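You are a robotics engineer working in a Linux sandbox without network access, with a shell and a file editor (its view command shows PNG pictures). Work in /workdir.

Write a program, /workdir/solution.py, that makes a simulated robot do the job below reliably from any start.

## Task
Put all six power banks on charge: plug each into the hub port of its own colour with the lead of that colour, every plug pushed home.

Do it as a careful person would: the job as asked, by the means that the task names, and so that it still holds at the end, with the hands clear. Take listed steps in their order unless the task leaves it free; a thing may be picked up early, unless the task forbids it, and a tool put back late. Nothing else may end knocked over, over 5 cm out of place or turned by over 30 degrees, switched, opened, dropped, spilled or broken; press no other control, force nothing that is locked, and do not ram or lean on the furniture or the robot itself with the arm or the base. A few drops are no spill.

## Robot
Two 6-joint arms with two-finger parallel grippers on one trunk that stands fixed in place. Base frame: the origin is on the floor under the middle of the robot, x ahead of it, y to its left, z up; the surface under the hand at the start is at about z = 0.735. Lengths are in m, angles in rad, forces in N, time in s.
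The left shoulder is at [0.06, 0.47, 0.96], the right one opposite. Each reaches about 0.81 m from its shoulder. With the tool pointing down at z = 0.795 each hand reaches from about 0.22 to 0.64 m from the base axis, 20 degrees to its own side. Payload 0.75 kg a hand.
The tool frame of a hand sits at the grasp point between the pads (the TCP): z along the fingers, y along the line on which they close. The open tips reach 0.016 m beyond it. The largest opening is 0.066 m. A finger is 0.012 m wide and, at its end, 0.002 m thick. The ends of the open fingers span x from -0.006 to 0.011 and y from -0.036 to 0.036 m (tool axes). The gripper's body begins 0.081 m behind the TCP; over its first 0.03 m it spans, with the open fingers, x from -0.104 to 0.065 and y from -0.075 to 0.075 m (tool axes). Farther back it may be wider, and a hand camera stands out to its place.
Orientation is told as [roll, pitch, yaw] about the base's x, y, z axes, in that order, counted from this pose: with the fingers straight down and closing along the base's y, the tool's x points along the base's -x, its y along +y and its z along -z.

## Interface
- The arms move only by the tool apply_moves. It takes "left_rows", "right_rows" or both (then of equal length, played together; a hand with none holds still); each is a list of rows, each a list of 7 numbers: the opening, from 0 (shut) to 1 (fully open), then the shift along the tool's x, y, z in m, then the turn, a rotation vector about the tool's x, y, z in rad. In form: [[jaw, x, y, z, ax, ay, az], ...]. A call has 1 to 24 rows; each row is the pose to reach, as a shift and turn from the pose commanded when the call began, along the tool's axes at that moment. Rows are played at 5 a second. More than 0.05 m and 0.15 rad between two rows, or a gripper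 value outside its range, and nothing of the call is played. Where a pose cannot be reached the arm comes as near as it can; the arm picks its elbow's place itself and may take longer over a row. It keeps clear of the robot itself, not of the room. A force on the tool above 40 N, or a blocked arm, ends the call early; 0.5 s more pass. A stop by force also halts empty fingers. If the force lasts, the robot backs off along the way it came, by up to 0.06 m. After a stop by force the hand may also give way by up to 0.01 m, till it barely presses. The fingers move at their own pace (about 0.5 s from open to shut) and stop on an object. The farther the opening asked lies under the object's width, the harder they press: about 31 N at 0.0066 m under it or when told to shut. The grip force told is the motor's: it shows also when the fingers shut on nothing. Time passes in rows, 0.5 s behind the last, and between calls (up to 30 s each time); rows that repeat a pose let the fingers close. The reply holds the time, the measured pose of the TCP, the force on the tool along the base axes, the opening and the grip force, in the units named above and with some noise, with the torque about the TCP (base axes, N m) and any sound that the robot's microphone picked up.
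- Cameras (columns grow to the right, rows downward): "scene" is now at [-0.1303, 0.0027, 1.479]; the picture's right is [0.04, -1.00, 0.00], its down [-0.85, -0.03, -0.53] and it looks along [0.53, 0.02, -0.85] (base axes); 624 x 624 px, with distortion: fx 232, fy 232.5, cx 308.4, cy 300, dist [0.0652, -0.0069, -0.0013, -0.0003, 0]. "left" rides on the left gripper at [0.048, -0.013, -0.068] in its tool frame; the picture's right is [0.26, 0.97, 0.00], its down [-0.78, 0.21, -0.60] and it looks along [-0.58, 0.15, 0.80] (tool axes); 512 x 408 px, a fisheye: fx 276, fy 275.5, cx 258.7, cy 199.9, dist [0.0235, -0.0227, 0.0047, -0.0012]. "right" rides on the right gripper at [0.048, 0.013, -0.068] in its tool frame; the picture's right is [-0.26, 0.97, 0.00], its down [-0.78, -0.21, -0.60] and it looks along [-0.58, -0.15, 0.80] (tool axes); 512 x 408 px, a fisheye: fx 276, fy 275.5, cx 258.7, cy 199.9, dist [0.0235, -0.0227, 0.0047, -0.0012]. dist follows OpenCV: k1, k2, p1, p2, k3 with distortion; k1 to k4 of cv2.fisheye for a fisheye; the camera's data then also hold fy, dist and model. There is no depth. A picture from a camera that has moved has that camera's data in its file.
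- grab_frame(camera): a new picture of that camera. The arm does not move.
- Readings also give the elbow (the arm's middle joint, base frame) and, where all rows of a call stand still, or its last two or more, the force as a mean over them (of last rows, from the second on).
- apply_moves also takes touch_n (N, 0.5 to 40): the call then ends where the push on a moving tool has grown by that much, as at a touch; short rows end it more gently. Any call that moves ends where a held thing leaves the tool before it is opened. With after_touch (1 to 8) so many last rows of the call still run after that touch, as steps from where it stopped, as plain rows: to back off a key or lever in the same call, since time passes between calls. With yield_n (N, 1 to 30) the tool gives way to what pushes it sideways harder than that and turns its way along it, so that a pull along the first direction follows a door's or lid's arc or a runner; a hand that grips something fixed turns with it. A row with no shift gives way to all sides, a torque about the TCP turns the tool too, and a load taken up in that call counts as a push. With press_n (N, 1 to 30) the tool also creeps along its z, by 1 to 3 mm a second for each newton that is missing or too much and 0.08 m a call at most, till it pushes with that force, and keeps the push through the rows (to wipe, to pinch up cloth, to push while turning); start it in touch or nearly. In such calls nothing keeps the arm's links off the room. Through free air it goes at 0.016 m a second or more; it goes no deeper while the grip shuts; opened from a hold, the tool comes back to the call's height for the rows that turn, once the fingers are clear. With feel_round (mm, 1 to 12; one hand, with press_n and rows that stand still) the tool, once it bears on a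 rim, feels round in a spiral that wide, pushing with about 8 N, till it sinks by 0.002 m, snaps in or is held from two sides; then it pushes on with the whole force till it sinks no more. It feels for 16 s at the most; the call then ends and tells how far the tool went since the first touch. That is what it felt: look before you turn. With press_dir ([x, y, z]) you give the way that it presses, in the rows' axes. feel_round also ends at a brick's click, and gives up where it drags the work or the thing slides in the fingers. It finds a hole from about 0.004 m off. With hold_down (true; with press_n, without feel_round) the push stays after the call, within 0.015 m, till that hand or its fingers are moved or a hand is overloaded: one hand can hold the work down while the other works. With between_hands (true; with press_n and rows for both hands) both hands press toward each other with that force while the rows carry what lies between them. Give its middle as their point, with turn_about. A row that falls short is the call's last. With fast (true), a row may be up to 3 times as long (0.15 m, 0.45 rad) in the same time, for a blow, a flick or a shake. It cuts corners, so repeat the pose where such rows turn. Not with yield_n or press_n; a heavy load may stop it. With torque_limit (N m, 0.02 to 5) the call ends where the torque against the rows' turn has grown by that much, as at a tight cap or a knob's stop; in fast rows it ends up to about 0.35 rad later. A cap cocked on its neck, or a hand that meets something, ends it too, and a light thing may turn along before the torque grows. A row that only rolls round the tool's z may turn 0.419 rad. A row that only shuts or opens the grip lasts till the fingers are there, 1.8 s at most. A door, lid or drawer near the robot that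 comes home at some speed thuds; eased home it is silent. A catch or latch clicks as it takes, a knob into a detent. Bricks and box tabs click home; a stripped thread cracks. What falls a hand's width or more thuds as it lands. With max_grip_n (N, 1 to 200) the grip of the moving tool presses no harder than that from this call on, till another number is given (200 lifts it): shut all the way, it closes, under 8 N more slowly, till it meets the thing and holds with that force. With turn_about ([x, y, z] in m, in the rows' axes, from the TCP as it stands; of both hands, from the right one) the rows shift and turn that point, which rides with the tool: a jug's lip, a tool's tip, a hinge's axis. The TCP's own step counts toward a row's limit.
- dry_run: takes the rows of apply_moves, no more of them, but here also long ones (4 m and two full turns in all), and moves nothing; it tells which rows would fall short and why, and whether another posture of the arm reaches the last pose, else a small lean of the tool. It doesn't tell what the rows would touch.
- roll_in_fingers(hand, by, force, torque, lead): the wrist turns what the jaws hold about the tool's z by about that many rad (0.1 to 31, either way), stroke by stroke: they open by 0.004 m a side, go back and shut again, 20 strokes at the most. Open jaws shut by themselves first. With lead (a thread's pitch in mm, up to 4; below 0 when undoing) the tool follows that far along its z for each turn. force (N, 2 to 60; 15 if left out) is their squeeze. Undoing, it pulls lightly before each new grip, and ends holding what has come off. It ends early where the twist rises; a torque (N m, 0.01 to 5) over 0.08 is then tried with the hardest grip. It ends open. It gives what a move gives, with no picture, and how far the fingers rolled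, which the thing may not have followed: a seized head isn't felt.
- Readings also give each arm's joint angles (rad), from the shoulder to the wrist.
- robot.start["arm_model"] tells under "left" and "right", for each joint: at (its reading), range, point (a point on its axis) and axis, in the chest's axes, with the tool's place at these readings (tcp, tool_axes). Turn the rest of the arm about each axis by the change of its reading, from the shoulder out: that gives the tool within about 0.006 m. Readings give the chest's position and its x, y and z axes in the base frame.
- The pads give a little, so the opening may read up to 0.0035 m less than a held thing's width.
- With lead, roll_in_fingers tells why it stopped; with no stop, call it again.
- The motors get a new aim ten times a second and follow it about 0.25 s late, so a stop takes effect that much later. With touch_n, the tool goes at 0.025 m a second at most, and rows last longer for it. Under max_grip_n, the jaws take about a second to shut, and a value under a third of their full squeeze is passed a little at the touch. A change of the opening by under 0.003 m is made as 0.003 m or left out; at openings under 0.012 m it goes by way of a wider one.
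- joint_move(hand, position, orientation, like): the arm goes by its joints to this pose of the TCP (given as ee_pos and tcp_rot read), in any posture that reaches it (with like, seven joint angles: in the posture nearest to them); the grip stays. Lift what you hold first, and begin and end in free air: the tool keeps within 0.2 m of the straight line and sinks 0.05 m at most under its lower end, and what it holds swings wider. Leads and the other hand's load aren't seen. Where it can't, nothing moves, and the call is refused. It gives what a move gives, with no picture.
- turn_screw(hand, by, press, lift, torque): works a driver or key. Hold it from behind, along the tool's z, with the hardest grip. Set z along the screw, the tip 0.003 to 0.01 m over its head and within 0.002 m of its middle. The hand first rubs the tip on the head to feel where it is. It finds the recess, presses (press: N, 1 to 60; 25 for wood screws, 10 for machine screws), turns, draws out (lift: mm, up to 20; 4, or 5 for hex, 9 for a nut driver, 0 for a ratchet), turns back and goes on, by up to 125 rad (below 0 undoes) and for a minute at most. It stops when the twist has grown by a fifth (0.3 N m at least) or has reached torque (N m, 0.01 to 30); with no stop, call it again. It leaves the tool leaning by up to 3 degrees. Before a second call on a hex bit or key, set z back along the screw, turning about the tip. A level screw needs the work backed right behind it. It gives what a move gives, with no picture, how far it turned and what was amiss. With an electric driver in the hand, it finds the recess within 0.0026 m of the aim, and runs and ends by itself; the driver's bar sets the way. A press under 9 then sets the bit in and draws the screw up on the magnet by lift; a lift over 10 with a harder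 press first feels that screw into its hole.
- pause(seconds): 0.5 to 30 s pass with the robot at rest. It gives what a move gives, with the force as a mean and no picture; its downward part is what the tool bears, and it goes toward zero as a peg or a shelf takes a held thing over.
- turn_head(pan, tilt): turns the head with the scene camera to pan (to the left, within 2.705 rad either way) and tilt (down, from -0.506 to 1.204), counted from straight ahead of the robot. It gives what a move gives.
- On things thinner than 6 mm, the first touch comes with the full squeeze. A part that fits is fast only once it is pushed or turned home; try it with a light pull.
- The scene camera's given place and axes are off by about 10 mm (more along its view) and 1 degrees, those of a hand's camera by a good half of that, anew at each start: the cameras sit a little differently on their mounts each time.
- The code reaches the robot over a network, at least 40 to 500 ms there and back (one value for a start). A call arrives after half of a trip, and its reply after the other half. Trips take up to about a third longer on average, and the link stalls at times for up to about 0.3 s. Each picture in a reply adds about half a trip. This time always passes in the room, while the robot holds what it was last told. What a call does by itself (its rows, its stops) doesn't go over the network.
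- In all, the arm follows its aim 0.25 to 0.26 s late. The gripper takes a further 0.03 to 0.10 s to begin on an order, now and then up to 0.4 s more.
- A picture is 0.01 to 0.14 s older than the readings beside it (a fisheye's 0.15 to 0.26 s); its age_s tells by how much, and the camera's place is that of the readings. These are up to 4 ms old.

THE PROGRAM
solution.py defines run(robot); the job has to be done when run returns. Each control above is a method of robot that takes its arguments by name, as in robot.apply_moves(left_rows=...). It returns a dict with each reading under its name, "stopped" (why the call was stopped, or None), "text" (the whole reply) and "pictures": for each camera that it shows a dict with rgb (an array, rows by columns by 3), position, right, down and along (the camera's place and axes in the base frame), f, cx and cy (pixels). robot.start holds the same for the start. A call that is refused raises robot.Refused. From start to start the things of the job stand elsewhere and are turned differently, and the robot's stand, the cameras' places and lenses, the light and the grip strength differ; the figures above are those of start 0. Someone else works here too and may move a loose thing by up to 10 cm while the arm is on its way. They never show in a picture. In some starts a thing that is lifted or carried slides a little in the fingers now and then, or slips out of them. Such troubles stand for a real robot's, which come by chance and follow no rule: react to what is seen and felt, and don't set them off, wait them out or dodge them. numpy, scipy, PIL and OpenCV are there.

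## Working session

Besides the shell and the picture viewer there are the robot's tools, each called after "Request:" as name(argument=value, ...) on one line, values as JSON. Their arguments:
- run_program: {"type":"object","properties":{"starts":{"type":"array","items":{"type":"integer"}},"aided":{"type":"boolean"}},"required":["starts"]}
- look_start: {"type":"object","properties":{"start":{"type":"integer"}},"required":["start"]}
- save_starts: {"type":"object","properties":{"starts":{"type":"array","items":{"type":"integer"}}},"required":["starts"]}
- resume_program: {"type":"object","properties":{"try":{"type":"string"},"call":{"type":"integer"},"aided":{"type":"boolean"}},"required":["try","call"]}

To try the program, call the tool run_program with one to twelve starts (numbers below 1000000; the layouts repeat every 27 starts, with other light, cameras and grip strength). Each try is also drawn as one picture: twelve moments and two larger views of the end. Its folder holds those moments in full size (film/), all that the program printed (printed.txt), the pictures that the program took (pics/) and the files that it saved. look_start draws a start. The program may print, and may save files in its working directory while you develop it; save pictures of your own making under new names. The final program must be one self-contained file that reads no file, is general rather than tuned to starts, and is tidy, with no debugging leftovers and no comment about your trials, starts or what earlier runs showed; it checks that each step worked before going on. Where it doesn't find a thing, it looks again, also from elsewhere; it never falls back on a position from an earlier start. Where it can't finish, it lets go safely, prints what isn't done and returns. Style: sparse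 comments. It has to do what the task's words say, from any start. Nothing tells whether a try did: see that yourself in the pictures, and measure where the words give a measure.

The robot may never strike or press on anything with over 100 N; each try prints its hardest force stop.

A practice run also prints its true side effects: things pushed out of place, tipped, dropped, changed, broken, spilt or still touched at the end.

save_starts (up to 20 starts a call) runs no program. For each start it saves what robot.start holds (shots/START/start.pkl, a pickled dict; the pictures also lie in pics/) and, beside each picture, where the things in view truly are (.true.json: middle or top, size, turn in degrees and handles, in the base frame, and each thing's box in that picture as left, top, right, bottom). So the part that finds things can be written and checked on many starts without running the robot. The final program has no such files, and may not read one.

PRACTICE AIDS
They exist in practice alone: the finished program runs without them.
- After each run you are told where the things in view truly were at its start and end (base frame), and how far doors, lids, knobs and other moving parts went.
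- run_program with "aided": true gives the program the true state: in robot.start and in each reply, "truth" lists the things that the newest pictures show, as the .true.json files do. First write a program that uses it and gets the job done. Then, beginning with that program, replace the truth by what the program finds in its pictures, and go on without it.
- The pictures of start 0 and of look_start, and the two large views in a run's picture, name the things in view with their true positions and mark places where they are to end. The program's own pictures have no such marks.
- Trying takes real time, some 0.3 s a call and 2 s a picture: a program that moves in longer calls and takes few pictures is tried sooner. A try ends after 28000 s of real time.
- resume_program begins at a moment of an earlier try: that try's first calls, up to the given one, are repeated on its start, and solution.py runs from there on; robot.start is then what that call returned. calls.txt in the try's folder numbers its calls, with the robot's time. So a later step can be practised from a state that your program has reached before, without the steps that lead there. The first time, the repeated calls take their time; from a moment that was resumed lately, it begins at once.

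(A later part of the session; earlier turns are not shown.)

```bash
cd /workdir; ls; cp -r src tmp/src_034; wc -l src/*.py; cat src/g_job.py
```

```text
an1.py
an10.py
an11.py
an12.py
an13.py
an2.py
an3.py
an4.py
an5.py
an6.py
an7.py
an8.py
an9.py
ba0.py
ba1.py
ba2.py
ba3.py
ba4.py
build.py
cam.py
colstat.py
dev.py
e1.py
e2.py
e3.py
e4.py
e5.py
e6.py
ed.py
edge0.py
exp1.py
exp2.py
exp3.py
exp4.py
exp5.py
exp6.py
fing0.py
fing1.py
fing2.py
kin.py
lay.py
lib0.py
lint.py
mont.py
pics
plat.py
res.py
runs
shots
solution.py
src
start0
summ.py
t_cord.py
t_cord2.py
t_cord3.py
t_f.py
t_ferry.py
t_hold.py
t_hub.py
t_land.py
t_lay.py
t_line.py
t_mask.py
t_near.py
t_ov.py
t_ov2.py
t_ov3.py
t_ov4.py
t_ov5.py
t_pl.py
t_plan.py
t_plat.py
t_plat2.py
t_plat3.py
t_plat4.py
t_play.py
t_port.py
t_port2.py
t_post.py
t_side.py
t_st.py
t_stop.py
t_v.py
t_w.py
t_w2.py
t_w3.py
t_w4.py
t_w5.py
tmp
v1.py
w0.py
x_hair.py
x_plat.py
x_plat2.py
xferry.py
xlib.py
   183 src/a_base.py
   137 src/b_fit.py
    64 src/b_hand.py
    89 src/c_station.py
   146 src/c_tplug.py
    83 src/c_ucord.py
   206 src/d_arm.py
    51 src/e_room.py
   305 src/f_plan.py
   870 src/g_job.py
     8 src/h_run.py
  2142 total


# ---------------------------------------------------------------- the job

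KEYS = [(colour, kind) for colour in range(6) for kind in (WIDE, NARROW)]
FORCES = (1.5, 4, 7, 9.5, 12, 14, 16, 18, 20, 22)
BRACE = 13
MOVES = 7
GUARD = 25
THREAD = 0.0003
TIP_OVER = 0.75
SLIPS = [(0, 0, 0), (0.004, 0, 0), (-0.004, 0, 0), (0, 0.003, 0), (0, -0.003, 0), (0, -0.006, 0), (0, 0, 0.2), (0, 0, -0.2), (0, 0, 0.45), (0, 0, -0.45)]
Sighting = namedtuple("Sighting", "pose rank crowd")


def plug_outline(pic, X, kind, pad=0.0, grow=0):
    half = BODY[kind] / 2 + pad
    return pic.outline(put(X, corners((-BODY[kind][0] - BOOT[0] - pad, -half[1], -half[2]), (BLADE[kind][0] + pad, half[1], half[2]))), grow)


def crowding(pic, key, X, back):
    """How much of the room that the fingers need is taken by cords or plugs."""
    colour, kind = key
    x, half = -back * BODY[kind][0], girth(X, kind) / 2
    beside = lattice((x - 0.009, half + 0.001, -0.002), (x + 0.009, half + 0.011, -0.002), 0.001)
    uv = pic.pixels(put(righted(X), np.r_[beside, beside * (1, -1, 1)]))
    shown = pic.sees(uv) & ~pic.lookup(plug_outline(pic, X, kind, grow=2), uv)
    return float((pic.lookup(pic.maps, uv).max(0)[shown] > 0.5).sum() / max(shown.sum(), 100))


def level_hold(hold, kind):
    """The pads centre a plug and set it square; only its place between them and its pitch are free."""
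    back = pose(-0.7 * BODY[kind][0] * EX)
    T = hold @ back
    ahead = T[:3, 0] * (1, 0, 1) / norm(T[[0, 2], 0])
    side = np.sign(T[1, 1]) * EY
    return pose(T[:3, 3] * (1, 0, 1), np.c_[ahead, side, np.cross(ahead, side)]) @ inv(back)


class Job:
    def __init__(self, robot):
        self.robot, self.arms = robot, [Arm(robot, "left"), Arm(robot, "right")]
        self.arms[0].other, self.arms[1].other = self.arms[::-1]
        self.station, self.edge, self.bank_shift = None, 0.28, np.zeros(6)
        self.gripped, self.grip_width = None, 0.0
        self.seen, self.fresh, self.guess, self.hint, self.lines, self.last = {}, set(), {}, {}, {}, None
        self.offered, self.home, self.unsure = set(), set(), True
        self.tries, self.snags, self.fails, self.pushes, self.tugs, self.tips, self.moves, self.misses = (Counter() for _ in range(8))

    def room(self, but=None):
        return Room(self.station, (self.home | self.offered) - {but}, self.edge)

    # ------------------------------------------------------------ getting about

    def rest_pose(self, arm):
        return upright((0.36, 0.5 * arm.side, 1.05))

    def travel(self, arm, goal, width, but=None):
        for other in self.arms:
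            if other is not arm and norm(gap(other.tool, self.rest_pose(other))[:3]) > 0.05:
                self.go(other, self.rest_pose(other), FULL)
        self.go(arm, goal, width, but)

    def go(self, arm, goal, width, but=None):
        if arm.adrift:
            self.rise(arm)
        way = free_way(arm, goal, max(width, arm.width), self.room(but))
        if way is None:
            raise Snag("found no way for the hand")
        if arm.tool[2, 3] < TABLE + 0.11 and len(way) > 1:
            arm.move(way.pop(0), rest=0)
        arm.move(*way, jaw=width, step=0.04)

    def recover(self):
        """Lets go of what is held, low over the table if it can, and brings the hands clear."""
        for arm in self.arms:
            for step in (self.let_go, self.rise):
                try:
                    step(arm)
                except (Snag, self.robot.Refused):
                    pass

    def let_go(self, arm):
        if arm.jaw > 0:
            return
        try:
            over = put(inv(self.station), put(arm.tool, TIP * EZ))
            if arm.width > THREAD and (over[0] < -0.035 or abs(over[1]) > 0.22):
                arm.move(moved(arm.tool, min(0, 0.012 - over[2]) * EZ), step=0.01, touch_n=20)
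        finally:
            arm.open_to(arm.width + 0.01)

    def back_off(self, arm):
        """Draws the fingers back along their length, or as nearly so as the robot's body allows."""
        ways = [arm.tool @ pose(-0.035 * EZ), moved(arm.tool, 0.035 * EZ), moved(arm.tool, (0.012, 0, 0.033))]
        arm.move(ways[np.maximum(arm.strain(ways), 0.85).argmin()], step=0.012)

    def rise(self, arm):
        if arm.tool[2, 3] < TABLE + 0.14:
            self.back_off(arm)
            arm.move(eased(arm, moved(arm.tool, 0.03 * EX * (body_gap(arm.tool[None])[0] < 0.02)), 0.15))
        if arm.adrift:
            arm.swing(self.rest_pose(arm))

    # ------------------------------------------------------------ setting up

    def calibrate(self, arm):
        """Finds where the hand's camera sits, from pictures of the fingers."""
        for x, y, tilt in ((0.40, 0.40, 0), (0.40, 0.52, 0.2), (0.46, 0.46, 0.6)):
            arm.move(upright((x, y * arm.side, 0.96), 0, tilt))
            shots = []
            for width in (0.036, FULL):
                arm.open_to(width)
                shots.append((arm.look(), arm.width))
            fit = fit_mount(shots, inv(arm.read) @ shots[-1][0].told)
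            log('mount', arm.hand, show(inv(fit.pose)), '%.2f' % fit.share)  #D
            if fit.share > 0.8:
                arm.mount = inv(fit.pose)
                return arm.move(self.rest_pose(arm))
        raise Snag("could not find the fingers in their camera's picture")

    def fit_station(self, pic, S, pivot, sigma, rough):
        start = station_search(pic, S, pivot, sigma)[0] if rough else None
        views = [(pic, pic.cam, lambda M: station_edges(M, self.bank_shift, self.home))]
        return Fit(views, S, pivot, sigma, (8, 5, 3, 2, 1.5), start=start, groups=15, grow=0.4, slack=[(1 + k, EY, 0.0008) for k in range(6)])

    def sight_station(self, pic, rough):
        """The best fit of the station in a picture, from a pose that may be some centimetres off."""
        pivot, sigma, hidden, fits = pose(pic.cam[:3, 3]), np.r_[0.025, 0.025, 0.015, 0.06, 0.06, 0.07], pic.hidden, []
        for S in [rough] + [station_search(pic, rough, pivot, t * sigma, self.home)[0] for t in (1, 0.4)]:
            pic.hidden = hidden.copy()
            self.hide_plugs(pic, S, self.room().plugs, 0.003)
            fits += [self.fit_station(pic, S, pivot, 0.5 * sigma, searched) for searched in (False, True)]
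        return max(fits, key=lambda fit: fit.merit)

    def find_station(self):
        """Finds the hub, and squares each arm's readings with it."""
        for arm in self.arms:
            if self.station is not None:
                self.go(arm, self.rest_pose(arm), FULL)
        scene = Picture(self.robot.grab_frame(camera="scene")["pictures"]["scene"])
        score, rough = station_from_afar(scene)
        if score < 0.4:
            raise Snag("did not find the hub")
        self.station, views = rough, []
        for arm in self.arms:
            for x, y, z in ((-0.03, 0.15, 0.13), (-0.06, 0.17, 0.16), (-0.08, 0.12, 0.13)):
                self.travel(arm, eased(arm, upright(put(rough, (x, y * arm.side, z)), heading(rough), 0.5), 0), FULL)
                fit = self.sight_station(shot(arm, 'station'), rough)
                log('station', arm.hand, '%.2f %d' % (fit.share, fit.count), show(fit.pose), fit.slack * 1e3)  #D
                if fit.share > 0.75 - 0.01 * len(self.home) and fit.count > 70 - 2 * len(self.home):
                    break
            else:
                raise Snag("could not make out the hub's ports")
            self.bank_shift += fit.slack
            views.append((arm.read, inv(fit.pose) @ arm.tool))
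        read, local = (np.array([view[k][:2, 3] for view in views]) for k in (0, 1))
        yaw = wrap(np.arctan2(*(read[0] - read[1])[::-1]) - np.arctan2(*(local[0] - local[1])[::-1]))
        self.station = flat(*(read.mean(0) - rot(yaw * EZ)[:2, :2] @ local.mean(0)), TABLE, yaw)
        for arm, (read, local) in zip(self.arms, views):
            T = self.station @ local
            arm.skew, arm.shift = T[:3, :3] @ read[:3, :3].T, T[:3, 3] - read[:3, 3]
        self.unsure = False
        log('S', show(self.station), [(a.shift * 1e3, rotvec(a.skew) / DEG) for a in self.arms])  #D

    def find_edge(self):
        """The table's front edge is the last sharp rise in brightness on the way to the hub."""
        edges = []
        for y in self.station[1, 3] + np.array([0.08, -0.16]):
            pic, xs = self.view((0.25, y), 0.17, 'edge'), np.arange(0.16, self.station[0, 3] - 0.06, 0.002)
            light, seen = pic.from_above(pic.rgb[..., 2], xs, y + np.linspace(-0.05, 0.05, 41), TABLE)
            rises = np.where(seen[4:] & seen[:-4], (light[4:] + 8) / (light[:-4] + 8), np.nan)
            sharp = (rises > 1.25).sum(1) > np.maximum(0.5 * np.isfinite(rises).sum(1), 8)
            edges.append(xs[1:-3][sharp].max(initial=PLATFORM[1][0] + 0.02))
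        self.edge = max(edges)
        log('EDGE', np.array(edges) * 1e3)  #D

    # ------------------------------------------------------------ finding plugs

    def hide_plugs(self, pic, S, keys, pad):
        for key in keys:
            pic.hidden |= plug_outline(pic, S @ port(key), key[1], pad)

    def hide_hub(self, pic):
        for box in HUB:
            pic.hidden |= pic.outline(put(self.station, corners(np.maximum(box[0], (-1, -1, 0.004)), box[1])))
        self.hide_plugs(pic, self.station, self.room().plugs, 0.004)

    def anchor(self, pic):
        """Corrects a picture's camera pose by the hub, where enough of the hub is in view."""
        hidden = pic.hidden.copy()
        self.hide_plugs(pic, self.station, self.room().plugs, 0.002)
        if pic.sees(pic.pixels(put(self.station, PORT_EDGES[:, :3]))).sum() > 40:
            fit = self.fit_station(pic, self.station, pose(pic.cam[:3, 3]), np.repeat((0.007, 0.03), 3), True)
            if fit.share > 0.7 and fit.count > 50:
                near = min(KEYS, key=lambda key: norm((self.station @ port(key) - pic.cam)[:2, 3]))
                self.follow_hub(fit.pose, near, (0.012, 0.022), (0, 0.9))
                pic.cam = self.station @ inv(fit.pose) @ pic.cam
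                SHOTS[-1]['cam'] = pic.cam  #D
        pic.hidden = hidden

    def view(self, spot, height, tag):
        """A picture of a place on the table, from above."""
        options = [(arm, upright((spot[0] - height * np.tan(tilt) + shift, spot[1], TABLE + height), 0, tilt))
                   for tilt, shift in ((0, 0), (-0.25, 0.02), (0.25, -0.01), (0.5, -0.02)) for arm in self.arms]
        costs = [max(arm.strain([T])[0], 0.6) + 0.01 * k + 0.05 * (arm.tool[2, 3] > 1) + (clearance([T], FULL, self.room())[0] < 0.015)
                 for k, (arm, T) in enumerate(options)]
        arm, T = options[np.argmin(costs)]
        self.travel(arm, eased(arm, T, 0), FULL)
        pic = shot(arm, tag)
        self.anchor(pic)
        return pic

    def glance(self, spot, height, colours):
        """Looks at a place and notes the loose plugs of these colours."""
        pic = self.view(spot, height, 'glance')
        self.hide_hub(pic)
        for colour in colours:
            kinds = [kind for kind in (WIDE, NARROW) if (colour, kind) not in self.room().plugs]
            for at in thick_spots(pic, colour, np.add(spot[:2], (0.04, 0)), 0.2) if kinds else ():
                (score, X), kind = max(((plug_guess(pic, colour, kind, at), kind) for kind in kinds), key=lambda guess: guess[0][0])
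                key, rank = (colour, kind), score - norm(X[:3, 3] - pic.cam[:3, 3])
                log('   saw', name(key), '%.2f' % score, X[:2, 3] * 1e3, '%.0f' % (heading(X) / DEG))  #D
                self.hint[colour] = max(self.hint.get(colour, (-1,)), (rank, *at))
                if score > 0.55 and (key not in self.fresh or rank > self.seen[key].rank or rank > 0.55 and norm(X[:2, 3] - self.guess[key]) > 0.035):
                    self.seen[key] = Sighting(X, rank, min(crowding(pic, key, X, back) for back in (0.45, 0.7)))
                    self.guess[key] = X[:2, 3]
                    self.fresh.add(key)
        return pic

    def viewpoints(self):
        y, near = self.station[1, 3], max(self.edge + 0.08, 0.31)
        side = [(near, 0.2), (near, 0.42), (near + 0.14, 0.45), (near + 0.28, 0.46), (near + 0.28, 0.3), (near + 0.14, 0.28)]
        return [np.array([x, y + sign * dy]) for sign in (1, -1) for x, dy in side] + [np.array([near, y])]

    def clear_view(self, key):
        return key in self.fresh and self.seen[key].rank > 0.5

    def survey(self):
        for spot in self.viewpoints():
            colours = {key[0] for key in KEYS if key not in self.home and not self.clear_view(key)}
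            own = {colour for colour in colours if (colour < 3) == (spot[1] > self.station[1, 3])}
            if own:
                self.glance(spot, 0.17, own)

    def locate(self, keys):
        """Looks for a lead's loose plugs where the first of them should be, and then all over the table."""
        key = keys[0]
        self.fresh -= set(keys)
        self.hint.pop(key[0], None)
        guess = self.guess.get(key, put(self.station, (0, 0.3 if key[0] < 3 else -0.3, 0))[:2])
        spots = sorted(self.viewpoints(), key=lambda spot: norm(spot - guess))
        if len(keys) == 1:
            spots = [spot for spot in spots if norm(spot - (self.station @ port(mate(key)))[:2, 3]) < CORD + 0.05]
        spots, done = [guess - (0.025, 0)] + spots, []
        while spots and not self.clear_view(key) and (len(done) < 4 or not self.fresh & set(keys)):
            rank, *at = self.hint.get(key[0], (0, 0, 0))
            closer = [at + np.array(shift) for shift in ((-0.015, 0), (-0.04, 0.035), (-0.04, -0.035)) if rank > 0.15]
            closer = [spot for spot in closer if all(norm(spot - other) > 0.025 for other in done)]
            done.append(closer[0] if closer else spots.pop(0))
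            self.glance(done[-1], 0.14 if closer or len(done) == 1 else 0.17, {key[0]})
        for key in set(keys) - self.fresh:
            self.seen.pop(key, None)
< truncated lines 374-690 >
...make out the port")
        else: self.portinfo += ' WEAK'  #D
        return S, S @ port(key) @ pose(shift[key[0]] * (key[1] == NARROW) * EY)

    def fit_seated(self, pic, key):
        """The fit of a plug in its port, and its pose in the port's axes."""
        hidden = pic.hidden.copy()
        self.hide_plugs(pic, self.station, [key], 0.003)
        S, P = self.fit_port(pic, key, self.station, True)
        self.follow_hub(S, key)
        others = cv2.erode((np.delete(pic.maps, [key[0], WHITE], 0).max(0) > 0.5).astype(np.uint8), np.ones((3, 3)))
        pic.hidden = hidden | (cv2.dilate(others, np.ones((7, 7))) > 0)
        fit = fit_plug(pic, key, P, (0.005, 0.0005, 0.0005, 0.02, 0.04, 0.03), [P @ pose(-t * EX) for t in (0, 0.003, 0.006)], True)
        if fit.share < 0.75:
            starts = [P @ twist((-0.004, 0, 0, 0, pitch, yaw)) for pitch in (-0.25, -0.1, 0.1) for yaw in (-0.24, -0.12, 0, 0.12, 0.24)]
            askew = fit_plug(pic, key, P, (0.005, 0.001, 0.001, 0.05, 0.12, 0.15), starts, True)
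            fit = askew if askew.merit > fit.merit + 8 else fit
        log('  seat', self.portinfo, 'p %d %.2f' % (fit.count, fit.share), show(inv(P) @ fit.pose))  #D
        return fit, inv(P) @ fit.pose

    def follow_hub(self, S, key, offs=(0.005, 0.015), shares=(0.25, 0.85)):
        """Shifts the station's pose toward a new sight of it; small differences are mostly the arm's own error."""
        old, new = self.station @ port(key), S @ port(key)
        T = between(old, new, np.interp(norm(gap(old, new)[:2]), offs, shares))
        self.station = flat(*T[:2, 3], TABLE + port(key)[2, 3], heading(T)) @ inv(port(key))

    def sight(self, arm, key, hold, S, tag, rough=False):
        """The plug's pose in the hand, the station's pose and the port's, all from one picture."""
        self.check_grip(arm, key)
        pic = shot(arm, tag, 1)
        hold = self.fit_hold(pic, arm, key, hold)
        pic.hidden |= plug_outline(pic, arm.tool @ hold, key[1], grow=1)
        S, P = self.fit_port(pic, key, S, rough)
        log('  %-5s' % tag, self.holdinfo, self.portinfo, 'hold', hold[:3, 3] * 1e3, '%.1f' % (np.arctan2(hold[2, 0], -hold[0, 0]) / DEG), 'tip', show(inv(P) @ arm.tool @ hold @ pose(BLADE[key[1]][0] * EX)))  #D
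        return hold, S, P

    def stroke(self, arm, aim, axis):
        """Backs off and comes up to a commanded pose in one even move, so that the joints' friction repeats."""
        back = moved(aim, -STAND_OFF * axis)
        arm.play(steps(arm.aim, back, 0.01, 0.05) + [back] + steps(back, aim, 0.004, 1) + [aim])

    def line_up(self, arm, key, hold, S, P, offset):
        """Brings the tip of the blade into the mouth of the port."""
        tip = pose(BLADE[key[1]][0] * EX)
        wanted = lambda depth: P @ pose(np.r_[depth, offset]) @ inv(hold @ tip)
        arm.move(wanted(-0.006), step=0.004)
        for k in range(9):
            hold, S, P = self.sight(arm, key, hold, S, 'al%d' % k)
            miss = untwist(inv(P @ pose(np.r_[0, offset])) @ arm.tool @ hold @ tip)
            if abs(miss[1:3]).max() < 0.0007 + 0.0001 * k and miss[0] > -0.0015 and norm(miss[3:]) < 0.05 + 0.003 * k:
                return hold, S, P
            change = gap(arm.tool, wanted(0.0005 if k else -0.0005)) * (0.7 if k else 1)
            self.stroke(arm, pose(arm.aim[:3, 3] + change[:3], rot(change[3:]) @ arm.aim[:3, :3]), P[:3, 0])
        raise Snag(f"could not line up the {name(key)}")

    def push(self, arm, key, P, depth):
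        """Pushes straight in, harder while nothing gives; tells whether the plug snapped home."""
        axis, start, lag, snaps = P[:3, 0], arm.read, arm.lag, arm.snaps
        stage, gone = 0, 0.0
        while stage < len(FORCES) and arm.snaps == snaps and depth + gone < BLADE[key[1]][0] + 0.006:
            if FORCES[stage] > 10 and depth + gone < 0.002:
                break
            arm.lean(moved(start, (gone + 0.0005) * axis), FORCES[stage] * axis, lag)
            shift = put(arm.read, 0.013 * EZ) - put(start, 0.013 * EZ)
            log('   push %.1f' % FORCES[stage], shift @ P[:3, :3] * 1e3, 'F', arm.force @ P[:3, :3], *txt(arm))  #D
            stage += shift @ axis - gone < 0.0012
            gone = shift @ axis
        arm.lean(moved(start, gone * axis), -axis, lag)
        self.pushes[key] += stage == len(FORCES)
        return arm.snaps > snaps

    def press_home(self, arm, key, hold, S, P):
        """Pushes till the plug snaps in, three times at most; tells whether the blade may be in the port."""
        tip, snaps = pose(BLADE[key[1]][0] * EX), arm.snaps
        depth = (inv(P) @ arm.tool @ hold @ tip)[0, 3]
        try:
            for _ in range(3):
                if self.push(arm, key, P, depth):
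                    break
                hold, S, P = self.sight(arm, key, hold, S, 'end', True)
                miss = untwist(inv(P) @ arm.tool @ hold @ tip)
                if miss[0] < 0.0011 or abs(miss[1:3]).max() > 0.003:
                    return False
                if norm(miss[3:]) > 0.06:
                    self.straighten(arm, key, hold, P)
                depth = max(miss[0], 0.002)
        except Snag as trouble:
            print(trouble)
            self.pushes[key] += arm.adrift
        self.pushes[key] += 2 * (arm.snaps > snaps)
        return True

    def straighten(self, arm, key, hold, P):
        """Sets a plug that stands in its port square with it."""
        out = (inv(P) @ arm.tool @ hold)[0, 3]
        arm.move(P @ pose(out * EX) @ inv(hold), step=0.004)

    @contextmanager
    def braced(self, worker, key):
        """Holds the hub down with the other hand where a push toward one of its ends would slide it round."""
        arm = self.arms[worker is self.arms[0]]
        spot = plan_brace(arm, key, self.station) if abs(port(key)[1, 3]) > 0.05 else None
        if spot is None:
            yield
            return
        self.go(arm, moved(spot, 0.04 * EZ), 0.04)
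        pic = shot(arm, 'brace')
        self.anchor(pic)
        spot = moved(spot, gap(spot, arm.tool @ arm.mount @ inv(pic.cam) @ spot)[:3])
        arm.move(moved(spot, 0.015 * EZ), moved(spot, 0.004 * EZ), jaw=0, step=0.008)
        lag = arm.lag
        try:
            arm.lean(arm.as_read(spot), -BRACE * EZ, lag)
            log('  brace', arm.hand, show(inv(self.station) @ spot @ pose(TIP * EZ)), gap(spot, arm.tool)[:3] * 1e3, arm.force)  #D
            yield
        finally:
            arm.lean(arm.read, np.zeros(3), lag)
            arm.move(moved(arm.tool, 0.04 * EZ), step=0.015)

    def dock(self, arm, key, hold):
        """Puts a held plug into its port and lets go; if it won't enter, it is laid back at its berth."""
        S = self.station
        self.pushes[key] = 0
        try:
            hold, S, P = self.sight(arm, key, hold, S, 'entry', True)
            self.offered.add(key)
            arm.move(stand_off(key, S) @ inv(hold), step=0.012)
            with self.braced(arm, key):
                hold, S, P = self.sight(arm, key, hold, S, 'down', True)
                for offset in ((0, 0), (0, 0), (0, 0.0012), (0, -0.0012)):
                    hold, S, P = self.line_up(arm, key, hold, S, P, np.array(offset))
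                    if self.press_home(arm, key, hold, S, P):
                        return self.release(arm)
                    arm.move(stand_off(key, S) @ inv(hold), step=0.004)
            raise Snag(f"the {name(key)} did not go in")
        except Snag:
            if arm.jaw == 0 and arm.width > 0.005:
                X = S @ flat(-0.036, berth(key[0])[1] + 0.028 * (1 - 2 * key[1]), BODY[key[1]][2] / 2, 0)
                way = [stand_off(key, S), S @ port(key) @ pose(-(0.036 + port(key)[0, 3]) * EX), moved(X, 0.02 * EZ)]
                arm.move(*(T @ inv(hold) for T in way), step=0.008)
                self.lay_down(arm, key, hold, X)
            raise

    def redock(self, key, X):
        """Takes a plug that stands part of the way in its port, and pushes it home."""
        log('AGAIN', name(key))  #D
        plan = self.port_plan(key)
        X = self.confirmed(key, self.fit_seated(self.approach(key, plan, X), key)[0])
        arm, hold = plan.arm, self.pick(key, plan, X)
        try:
            with self.braced(arm, key):
                hold, S, P = self.sight(arm, key, hold, self.station, 'again', True)
                self.straighten(arm, key, hold, P)
                self.press_home(arm, key, *self.sight(arm, key, hold, S, 'again'))
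        finally:
            self.release(arm)
        self.inspect(key, arm)

    def port_plan(self, key):
        options = [(dock_effort(arm, key, usual_hold(key[1], tilt), self.room(key)) + (tilt - 0.45) ** 2, arm, tilt) for arm in self.arms for tilt in TILTS]
        cost, arm, tilt = min(options, key=lambda option: option[0])
        return Plan(cost, arm, tilt, False, None, True)

    def inspect(self, key, arm=None):
        """Looks at a port and notes whether its plug is home; tells the plug's pose if it is only part of the way in."""
        plan, X, pushed = self.port_plan(key), None, self.pushes[key] >= 2
        for view in ([None] if arm else []) + [(0.075 - 0.03 * key[1], 0), (0.04, 0.012), (0.04, -0.012), (0.02, 0)]:
            if view:
                arm, at = plan.arm, self.station @ port(key) @ pose(view[1] * EY)
                self.travel(arm, moved(grip_pose(at, key[1], plan.tilt), view[0] * EZ), 0.04, key)
            else:
                arm.open_to(0.04)
            fit, off = self.fit_seated(shot(arm, 'seat'), key)
            if fit.share > 0.55 and fit.count > 12:
                if pushed and off[0, 3] > -0.002 and norm(rotvec(off)) < 0.09:
                    self.home.add(key)
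                    self.offered.discard(key)
                    return None
                X, pushed = fit.pose, pushed and X is None
                if not pushed:
                    break
        self.home.discard(key)
        (self.offered.discard if X is None else self.offered.add)(key)
        self.guess[key] = put(self.station, (-0.05, port(key)[1, 3], 0))[:2]
        self.pushes[key] = min(self.pushes[key], 1)
        return X

    # ------------------------------------------------------------ the whole

    def bring(self, key, plan, again=False):
        """Takes a plug from the table to its port, or to a place on the way."""
        log('PLAN', name(key), 'cost %.2f' % plan.cost, plan.arm.hand, plan.tilt, plan.turned, 'dock' if plan.docks else show(inv(self.station) @ plan.goal), 'from', show(inv(self.station) @ self.seen[key].pose))  #D
        self.last = key
        self.fails[key] += not again
        before = self.seen[key].pose
        pic = self.approach(key, plan, before)
        self.hide_plugs(pic, self.station, self.room().plugs, 0.004)
        X = self.confirmed(key, refind_plug(pic, key, before))
        if on_side(X) != on_side(before):
            self.seen[key] = self.seen[key]._replace(pose=X)
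            plan = None if again else self.plan(key)
            if plan is None:
                raise Snag(f"found no grip on the {name(key)} as it lies")
            return self.bring(key, plan, True)
        back = min((0.7, 0.55, 0.4, 0.82), key=lambda back: crowding(pic, key, X, back) + 0.03 * abs(back - 0.7))
        hold = self.pick(key, plan, X, back)
        self.tips[key] += on_side(X)
        self.carry(key, plan, hold)
        self.fails[key] = 0
        if plan.docks:
            self.dock(plan.arm, key, hold)
            self.inspect(key, plan.arm)
        else:
            self.lay_down(plan.arm, key, hold, plan.goal)

    def begin(self, colour):
        """Clears a loose lead's lane, brings the lead to its berth, or from there plugs in its first end; tells whether it found a way."""
        view = self.study(colour, lambda: self.berthed(colour))
        for other in self.in_lane(colour):
            log('NOTE', COLOURS[other], 'is in the lane of', COLOURS[colour])  #D
            if self.shift(other, *self.study(other)):
                return True
        key = self.loose(colour)[0]
        direct = self.neat(colour) and self.fails[key] < 2 and plan_direct(self.arms, key, self.seen[key].pose, self.room())
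        if direct and self.berthed(colour):
            self.bring(key, direct)
            return True
        log('   lies', *[show(inv(self.station) @ self.seen[k].pose) + ' %.2f' % self.seen[k].crowd for k in self.loose(colour) if k in self.fresh])  #D
        return self.shift(colour, *view, direct)

    def step(self, colour):
        """Brings a lead a step nearer to being plugged in."""
        if self.unsure:
            self.find_station()
        for key in ((colour, WIDE), (colour, NARROW)):
            doubt = self.fails[mate(key)] if key in self.home else key in self.pushes and key not in self.seen
            X = self.inspect(key) if doubt or key in self.offered else None
            if X is not None:
                self.last = key
                return self.redock(key, X)
        if colour in self.unplugged() and self.moves[colour] < MOVES and self.begin(colour):
            return
        if self.loose(colour):
            self.locate(self.loose(colour))
            keys = self.loose(colour)
            for key in keys:
                plan = self.plan(key) if key in self.fresh and self.fails[key] % 3 < 2 else None
                if plan:
                    return self.bring(key, plan)
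            self.last = keys[self.tries[colour] % len(keys)]
            self.fails[self.last] += 1
            self.tug(self.last)

    def attempt(self, action, *args):
        try:
            action(*args)
            return True
        except (Snag, self.robot.Refused) as trouble:
            print(f"{trouble}; trying again")
            self.recover()
            return False

    def set_up(self):
        for arm in self.arms:
            arm.move(self.rest_pose(arm))
        for arm in self.arms:
            if arm.mount is None:
                self.calibrate(arm)
        self.find_station()
        self.find_edge()
        self.survey()

    def work(self):
        if not any(self.attempt(self.set_up) for _ in range(3)):
            return
        while self.queue():
            while self.queue():
                colour = self.queue()[0]
                self.tries[colour] += 1
                done = self.attempt(self.step, colour)
                self.snags[colour] = 0 if done else self.snags[colour] + 1
                if done: log('HOME' if self.last in self.home else 'STEP', name(self.last), CALLS[0])  #D
                if sum(self.tries.values()) > len(self.home) + LIMIT[0]: return  #D
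            for key in sorted(self.home):
                any(self.attempt(self.inspect, key) for _ in range(2))
            log('CHECKED', len(self.home), CALLS[0])  #D

    def finish(self):
        self.recover()
        for arm in self.arms:
            self.attempt(self.go, arm, self.rest_pose(arm), FULL)
```

```bash
cd /workdir; cat src/d_arm.py src/h_run.py xlib.py build.py
```

```text
# ---------------------------------------------------------------- the arms

JOINTS = [0, 1, 3, 4, 5, 6]
FULL = 0.066
STIFFNESS = np.array([72, 240, 225, 58, 124, 10.0])


def between(A, B, t):
    return pose(A[:3, 3] + t * (B[:3, 3] - A[:3, 3]), A[:3, :3] @ rot(t * rotvec(A[:3, :3].T @ B[:3, :3])))


def steps(A, B, shift, turn):
    d = untwist(inv(A) @ B)
    n = int(max(1, np.ceil(norm(d[:3]) / shift), np.ceil(norm(d[3:]) / turn)))
    return [between(A, B, (k + 1) / n) for k in range(n)]


def gap(A, B):
    """The shift and the turn from one pose to another, along the base's axes."""
    return np.r_[B[:3, 3] - A[:3, 3], rotvec(B[:3, :3] @ A[:3, :3].T)]


def upright(p, yaw=0.0, tilt=0.0):
    """A tool pose with the fingers pointing down, leaning forward by `tilt`."""
    return pose(p, rot((0, 0, yaw)) @ rot((0, -tilt, 0)) @ DOWN)


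def trace(poses, shift, turn):
    return [T for A, B in zip(poses, poses[1:]) for T in steps(A, B, shift, turn)]


class Snag(Exception):
    """A step did not work."""


class Arm:
    """One arm.  Poses given to it are true ones; `skew` and `shift` tell how its readings differ from them."""

    def __init__(self, robot, hand):
        self.robot, self.hand, self.side = robot, hand, 1 if hand == "left" else -1
        start = robot.start
        model = start["arm_model"][hand]
        chest = pose(start["chest position"], np.array(start["chest axes"]).T)
        self.zero, self.range = np.array(model["at"])[JOINTS], np.array(model["range"])[JOINTS]
        self.points = put(chest, np.array(model["point"])[JOINTS])
        self.axes = np.array(model["axis"])[JOINTS] @ chest[:3, :3].T
        self.axes /= np.linalg.norm(self.axes, axis=1, keepdims=True)
        self.rest = chest @ pose(model["tcp"], Rotation.from_matrix(np.array(model["tool_axes"]).T).as_matrix())
        self.skew, self.shift, self.mount, self.jaw = np.eye(3), np.zeros(3), None, 1.0
        # By how much each joint trails its command when it last went down (row 0) or up (row 1).
        self.lags = np.array([[3, 26, 9, 0, 0, 0], [-4, 4, 0, 0, 0, 0]]) * 1e-3
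        self.snaps, self.other = 0, None
        self.note(start)
        self.aim, self.lag, self.adrift = self.read, np.zeros(6), False

    def reading(self, reply):
        return pose(reply[self.hand + "_ee_pos"], Rotation.from_euler("xyz", reply[self.hand + "_tcp_rot"]).as_matrix() @ DOWN)

    def note(self, reply):
        of = lambda name: reply[self.hand + "_" + name]
        self.read, self.width, self.grip = self.reading(reply), of("width"), of("grasp_force")
        self.snaps += "snap" in reply.get("text", "")
        self.force = np.array(reply.get(self.hand + "_mean force", of("ft_force")))
        q = np.array(of("joint angles"))[JOINTS]
        T, J = self.forward(q)
        weight = np.repeat([100.0, 3.0], 3)
        self.q = q + np.linalg.solve(J.T @ (weight[:, None] * J) + np.eye(6), J.T @ (weight * gap(T, self.read)))

    @property
    def tool(self):
        return pose(self.read[:3, 3] + self.shift, self.skew @ self.read[:3, :3])

    def as_read(self, T):
        return pose(T[:3, 3] - self.shift, self.skew.T @ T[:3, :3])

    def forward(self, q):
        """The tool's pose at these joint angles, and its Jacobian."""
        T, axes, points = np.eye(4), [], []
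        for angle, point, axis in zip(q - self.zero, self.points, self.axes):
            axes.append(T[:3, :3] @ axis)
            points.append(put(T, point))
            R = rot(axis * angle)
            T = T @ pose(point - R @ point, R)
        T = T @ self.rest
        return T, np.vstack([np.cross(axes, T[:3, 3] - np.array(points)).T, np.array(axes).T])

    def solve(self, goal, q):
        """Joint angles near q for a pose as read, and whether they reach it."""
        for _ in range(25):
            T, J = self.forward(q)
            miss = gap(T, goal)
            if norm(miss) < 2e-5:
                break
            step = np.linalg.solve(J.T @ J + 1e-5 * np.eye(6), J.T @ miss)
            q = np.clip(q + step / max(1, norm(step) / 0.4), *self.range.T)
        return q, norm(miss) < 1e-3

    def strain(self, poses):
        """How near each pose takes the arm to its limits: 0 at ease, 1 at a limit, at the robot's body or where the wrist would flip."""
        T, read = np.array(poses), np.array(poses)
        read[:, :3, :3], read[:, :3, 3] = self.skew.T @ T[:, :3, :3], T[:, :3, 3] - self.shift
        R, shoulder, elbow, wrist = read[:, :3, :3], *self.points[[1, 2, 4]]
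        w = read[:, :3, 3] - norm(self.rest[:3, 3] - wrist) * R[:, :, 2] - shoulder
        a, b, d = norm(elbow - shoulder), norm(wrist - elbow), np.linalg.norm(w, axis=1)
        rise = np.arcsin(w[:, 2] / d)
        upper = rise + np.arccos(np.clip((a * a + d * d - b * b) / (2 * a * d), -1, 1))
        fore = rise - np.arccos(np.clip((b * b + d * d - a * a) / (2 * b * d), -1, 1))
        F = Rotation.from_euler("ZY", np.c_[np.arctan2(w[:, 1], w[:, 0]), -fore]).as_matrix()
        M = F.transpose(0, 2, 1) @ R[:, :, ::-1] * (1, 1, -1)
        twisted, bent, rolled = np.arctan2(M[:, 1, 0], -M[:, 2, 0]), np.arccos(np.clip(M[:, 0, 0], -1, 1)), np.arctan2(M[:, 0, 1], M[:, 0, 2])
        limits = ((d, a + b - 0.07, a + b - 0.006), (d, 0.2, 0.12), (upper, 0.3, 0.17), (bent, 0.5, 0.15), (bent, 1.9, 2.15),
                  (abs(twisted), 1.3, 2.5), (abs(rolled), 2.6, 2.97), (np.minimum(body_gap(T), body_gap(read)), 0.02, 0.004))
        return np.max([np.maximum((value - easy) / (end - easy), 0) for value, easy, end in limits], 0)

    def rows(self, aims, jaw):
        return [[float(jaw), *map(float, untwist(inv(self.aim) @ T))] for T in aims]

    def play(self, aims, jaw=None, **how):
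        """Plays commanded poses."""
        self.jaw = self.jaw if jaw is None else min(1.0, jaw / FULL)
        aims = trace([self.aim] + aims, 0.048, 0.145)
        for k in range(0, len(aims), 24):
            part = aims[k:k + 24]
            self.reply = self.robot.apply_moves(**{self.hand + "_rows": self.rows(part, self.jaw)}, **how)
            self.note(self.reply)
            if self.reply["stopped"]:
                self.other.note(self.reply)
                self.other.halt()
            if self.reply["stopped"] or "out of reach" in self.reply["text"]:
                self.halt()
                log('   SHORT', txt(self))  #D
                raise Snag(f"the {self.hand} hand was stopped")
            self.aim = part[-1]
            self.lag = self.q - self.solve(self.aim, self.q)[0]

    def halt(self):
        """After a stop the robot's own aim is only roughly known, till the next move by the joints."""
        self.aim, self.lag, self.adrift = self.read, np.zeros(6), True

    def move(self, *goals, jaw=None, step=0.03, rest=1, **how):
        """Goes through the poses in straight lines, each joint's command leading by what its friction takes."""
        path = trace([self.read] + [self.as_read(G) for G in goals], step, 3.5 * step)
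        q, q0, lag, way, aims = self.q, self.q, self.lag, np.full(6, -1), []
        anchor = q
        for T in path:
            q = self.solve(T, q)[0]
            going = abs(q - anchor) > 6e-4
            way, anchor = np.where(going, q > anchor, way), np.where(going, q, anchor)
            lag = np.where(way < 0, lag, self.lags[way, range(6)])
            aims.append(self.forward(q - lag)[0])
        self.play(aims + aims[-1:] * rest, jaw, **how)
        for j in np.flatnonzero(way[:3] >= 0):
            change = 0.7 * np.clip(self.lag[j] - lag[j], -0.02, 0.02)
            self.lags[way[j], j] += change
            self.lags[1 - way[j], j] += change * ramp(norm(q - q0), 0.03, 0.3) * 0.5
        self.lags[0] = np.maximum(self.lags[0], self.lags[1])

    def settle(self, goal, within, blocked=1.0, **how):
        """Goes to a pose, a second time if need be; a hand that comes to rest on something takes its weight off again."""
        for _ in range(2):
            self.move(goal, **how)
            miss = norm(self.tool[:3, 3] - goal[:3, 3])
            if miss > blocked:
                raise Snag(f"something is in the way of the {self.hand} hand")
            if self.force[2] > 11:
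                return self.move(moved(self.tool, 0.0007 * EZ))
            if miss < within:
                return

    def sink(self, depth):
        """Goes on down in small steps till the fingertips bear on something."""
        for _ in range(round(depth / 0.0015) * (self.force[2] < 11)):
            height = self.read[2, 3]
            self.play([moved(self.aim, -0.0015 * EZ)] * 2)
            if self.force[2] > (6.5 if height - self.read[2, 3] < 0.0006 else 11):
                return

    def lean(self, T, force, lag):
        """Commands a pose as read, with the soft joints wound up so that the fingertips push with this force."""
        q = self.solve(T, self.q)[0]
        wound = self.forward(q)[1].T @ np.r_[force, np.cross(T[:3, :3] @ (0.013 * EZ), force)] / STIFFNESS - lag
        aim = self.forward(q + wound / max(1, abs(wound).max() / 0.119))[0]
        self.play(steps(self.aim, aim, 0.004, 1) + [aim] * 2)

    def swing(self, goal):
        """Goes by the joints through free air, into the posture that the arm began in."""
        T = self.as_read(goal)
        angles = Rotation.from_matrix(T[:3, :3] @ DOWN).as_euler("xyz")
        like = np.insert(self.solve(T, self.zero)[0], 2, 0.0)
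        self.note(self.robot.joint_move(hand=self.hand, position=T[:3, 3].tolist(), orientation=angles.tolist(), like=like.tolist()))
        self.aim, self.adrift = T, False
        self.lag = self.q - self.solve(T, self.q)[0]

    def open_to(self, width, **how):
        self.play([self.aim] * 2, width, **how)

    def look(self, margin=2):
        reply = self.robot.grab_frame(camera=self.hand)
        self.snaps += "snap" in reply["text"]
        pic = Picture(reply["pictures"][self.hand])
        if self.mount is not None:
            pic.cam = self.tool @ self.mount
            pic.hidden = finger_shadow(pic, self.mount, self.width, margin)
        return pic


def run(robot):
    job = Job(robot)
    job.work()
    job.finish()
    missing = [name(key) for key in KEYS if key not in job.home]
    print("Not plugged in: " + ", ".join(missing) if missing else "All six power banks are on charge.")


import pickle, traceback
np.set_printoptions(suppress=True,linewidth=250,precision=1)
PLAYS=[]; CALLS=[0]; SHOTS=[]; LIMIT=[24]; SCENE=False; JOB=[None]
def log(*a): print(*a)
class Rec:
    def __init__(s,r): s.r=r; s.start=r.start; s.Refused=r.Refused
    def __getattr__(s,name):
        f=getattr(s.r,name)
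        def g(**kw):
            CALLS[0]+=1; return f(**kw)
        return g
def show(T): return '%s %s'%(T[:3,3]*1e3,rotvec(T)/DEG)
def shot(a,tag,margin=2):
    p=a.look(margin); j=JOB[0]
    SHOTS.append(dict(tag=tag,n=CALLS[0],hand=a.hand,cam=p.cam,tool=a.tool,read=a.read,mount=a.mount,width=a.width,lens=(p.f,p.c,p.k),S=j.station,home=set(j.home),offered=set(j.offered),told=p.told))
    print('[%d]'%CALLS[0],end='')
    return p
def txt(a): return [l for l in a.reply['text'].split('\n') if not l.startswith(('left_','right_','chest','head','time','left j','right j'))]
_play=Arm.play
def play(self,aims,jaw=None,**how):
    try: _play(self,aims,jaw,**how)
    finally:
        r=self.reply; h=self.hand
        PLAYS.append(dict(n=CALLS[0],hand=h,aim=self.aim,read=self.read,q=self.q,lag=self.lag,force=self.force,ft=r[h+'_ft_force'],torque=r[h+'_torque'],J=self.forward(self.q)[1],raw=r[h+'_joint angles'],text=txt(self),last=aims[-3:],keys=[k for k in r if 'mean' in k]))
Arm.play=play
def run(robot):
    job=JOB[0]=Job(Rec(robot))
    try: job.work(); job.finish()
    except Exception: traceback.print_exc(file=__import__('sys').stdout)
    finally:
        pickle.dump(SHOTS,open('shots.pkl','wb')); pickle.dump(PLAYS,open('plays.pkl','wb'))
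        print(' '*2300); print('RESULT',len(job.home),'home; tries',sum(job.tries.values()),'missing',' '.join(COLOURS[k[0]][0]+'WN'[k[1]] for k in KEYS if k not in job.home))
import glob,sys
src=''.join(open(f).read() for f in sorted(glob.glob('/workdir/src/*.py')))
for f in sys.argv[1:]: src+='\n'+open(f).read()
open('/workdir/solution.py','w').write(src)
```

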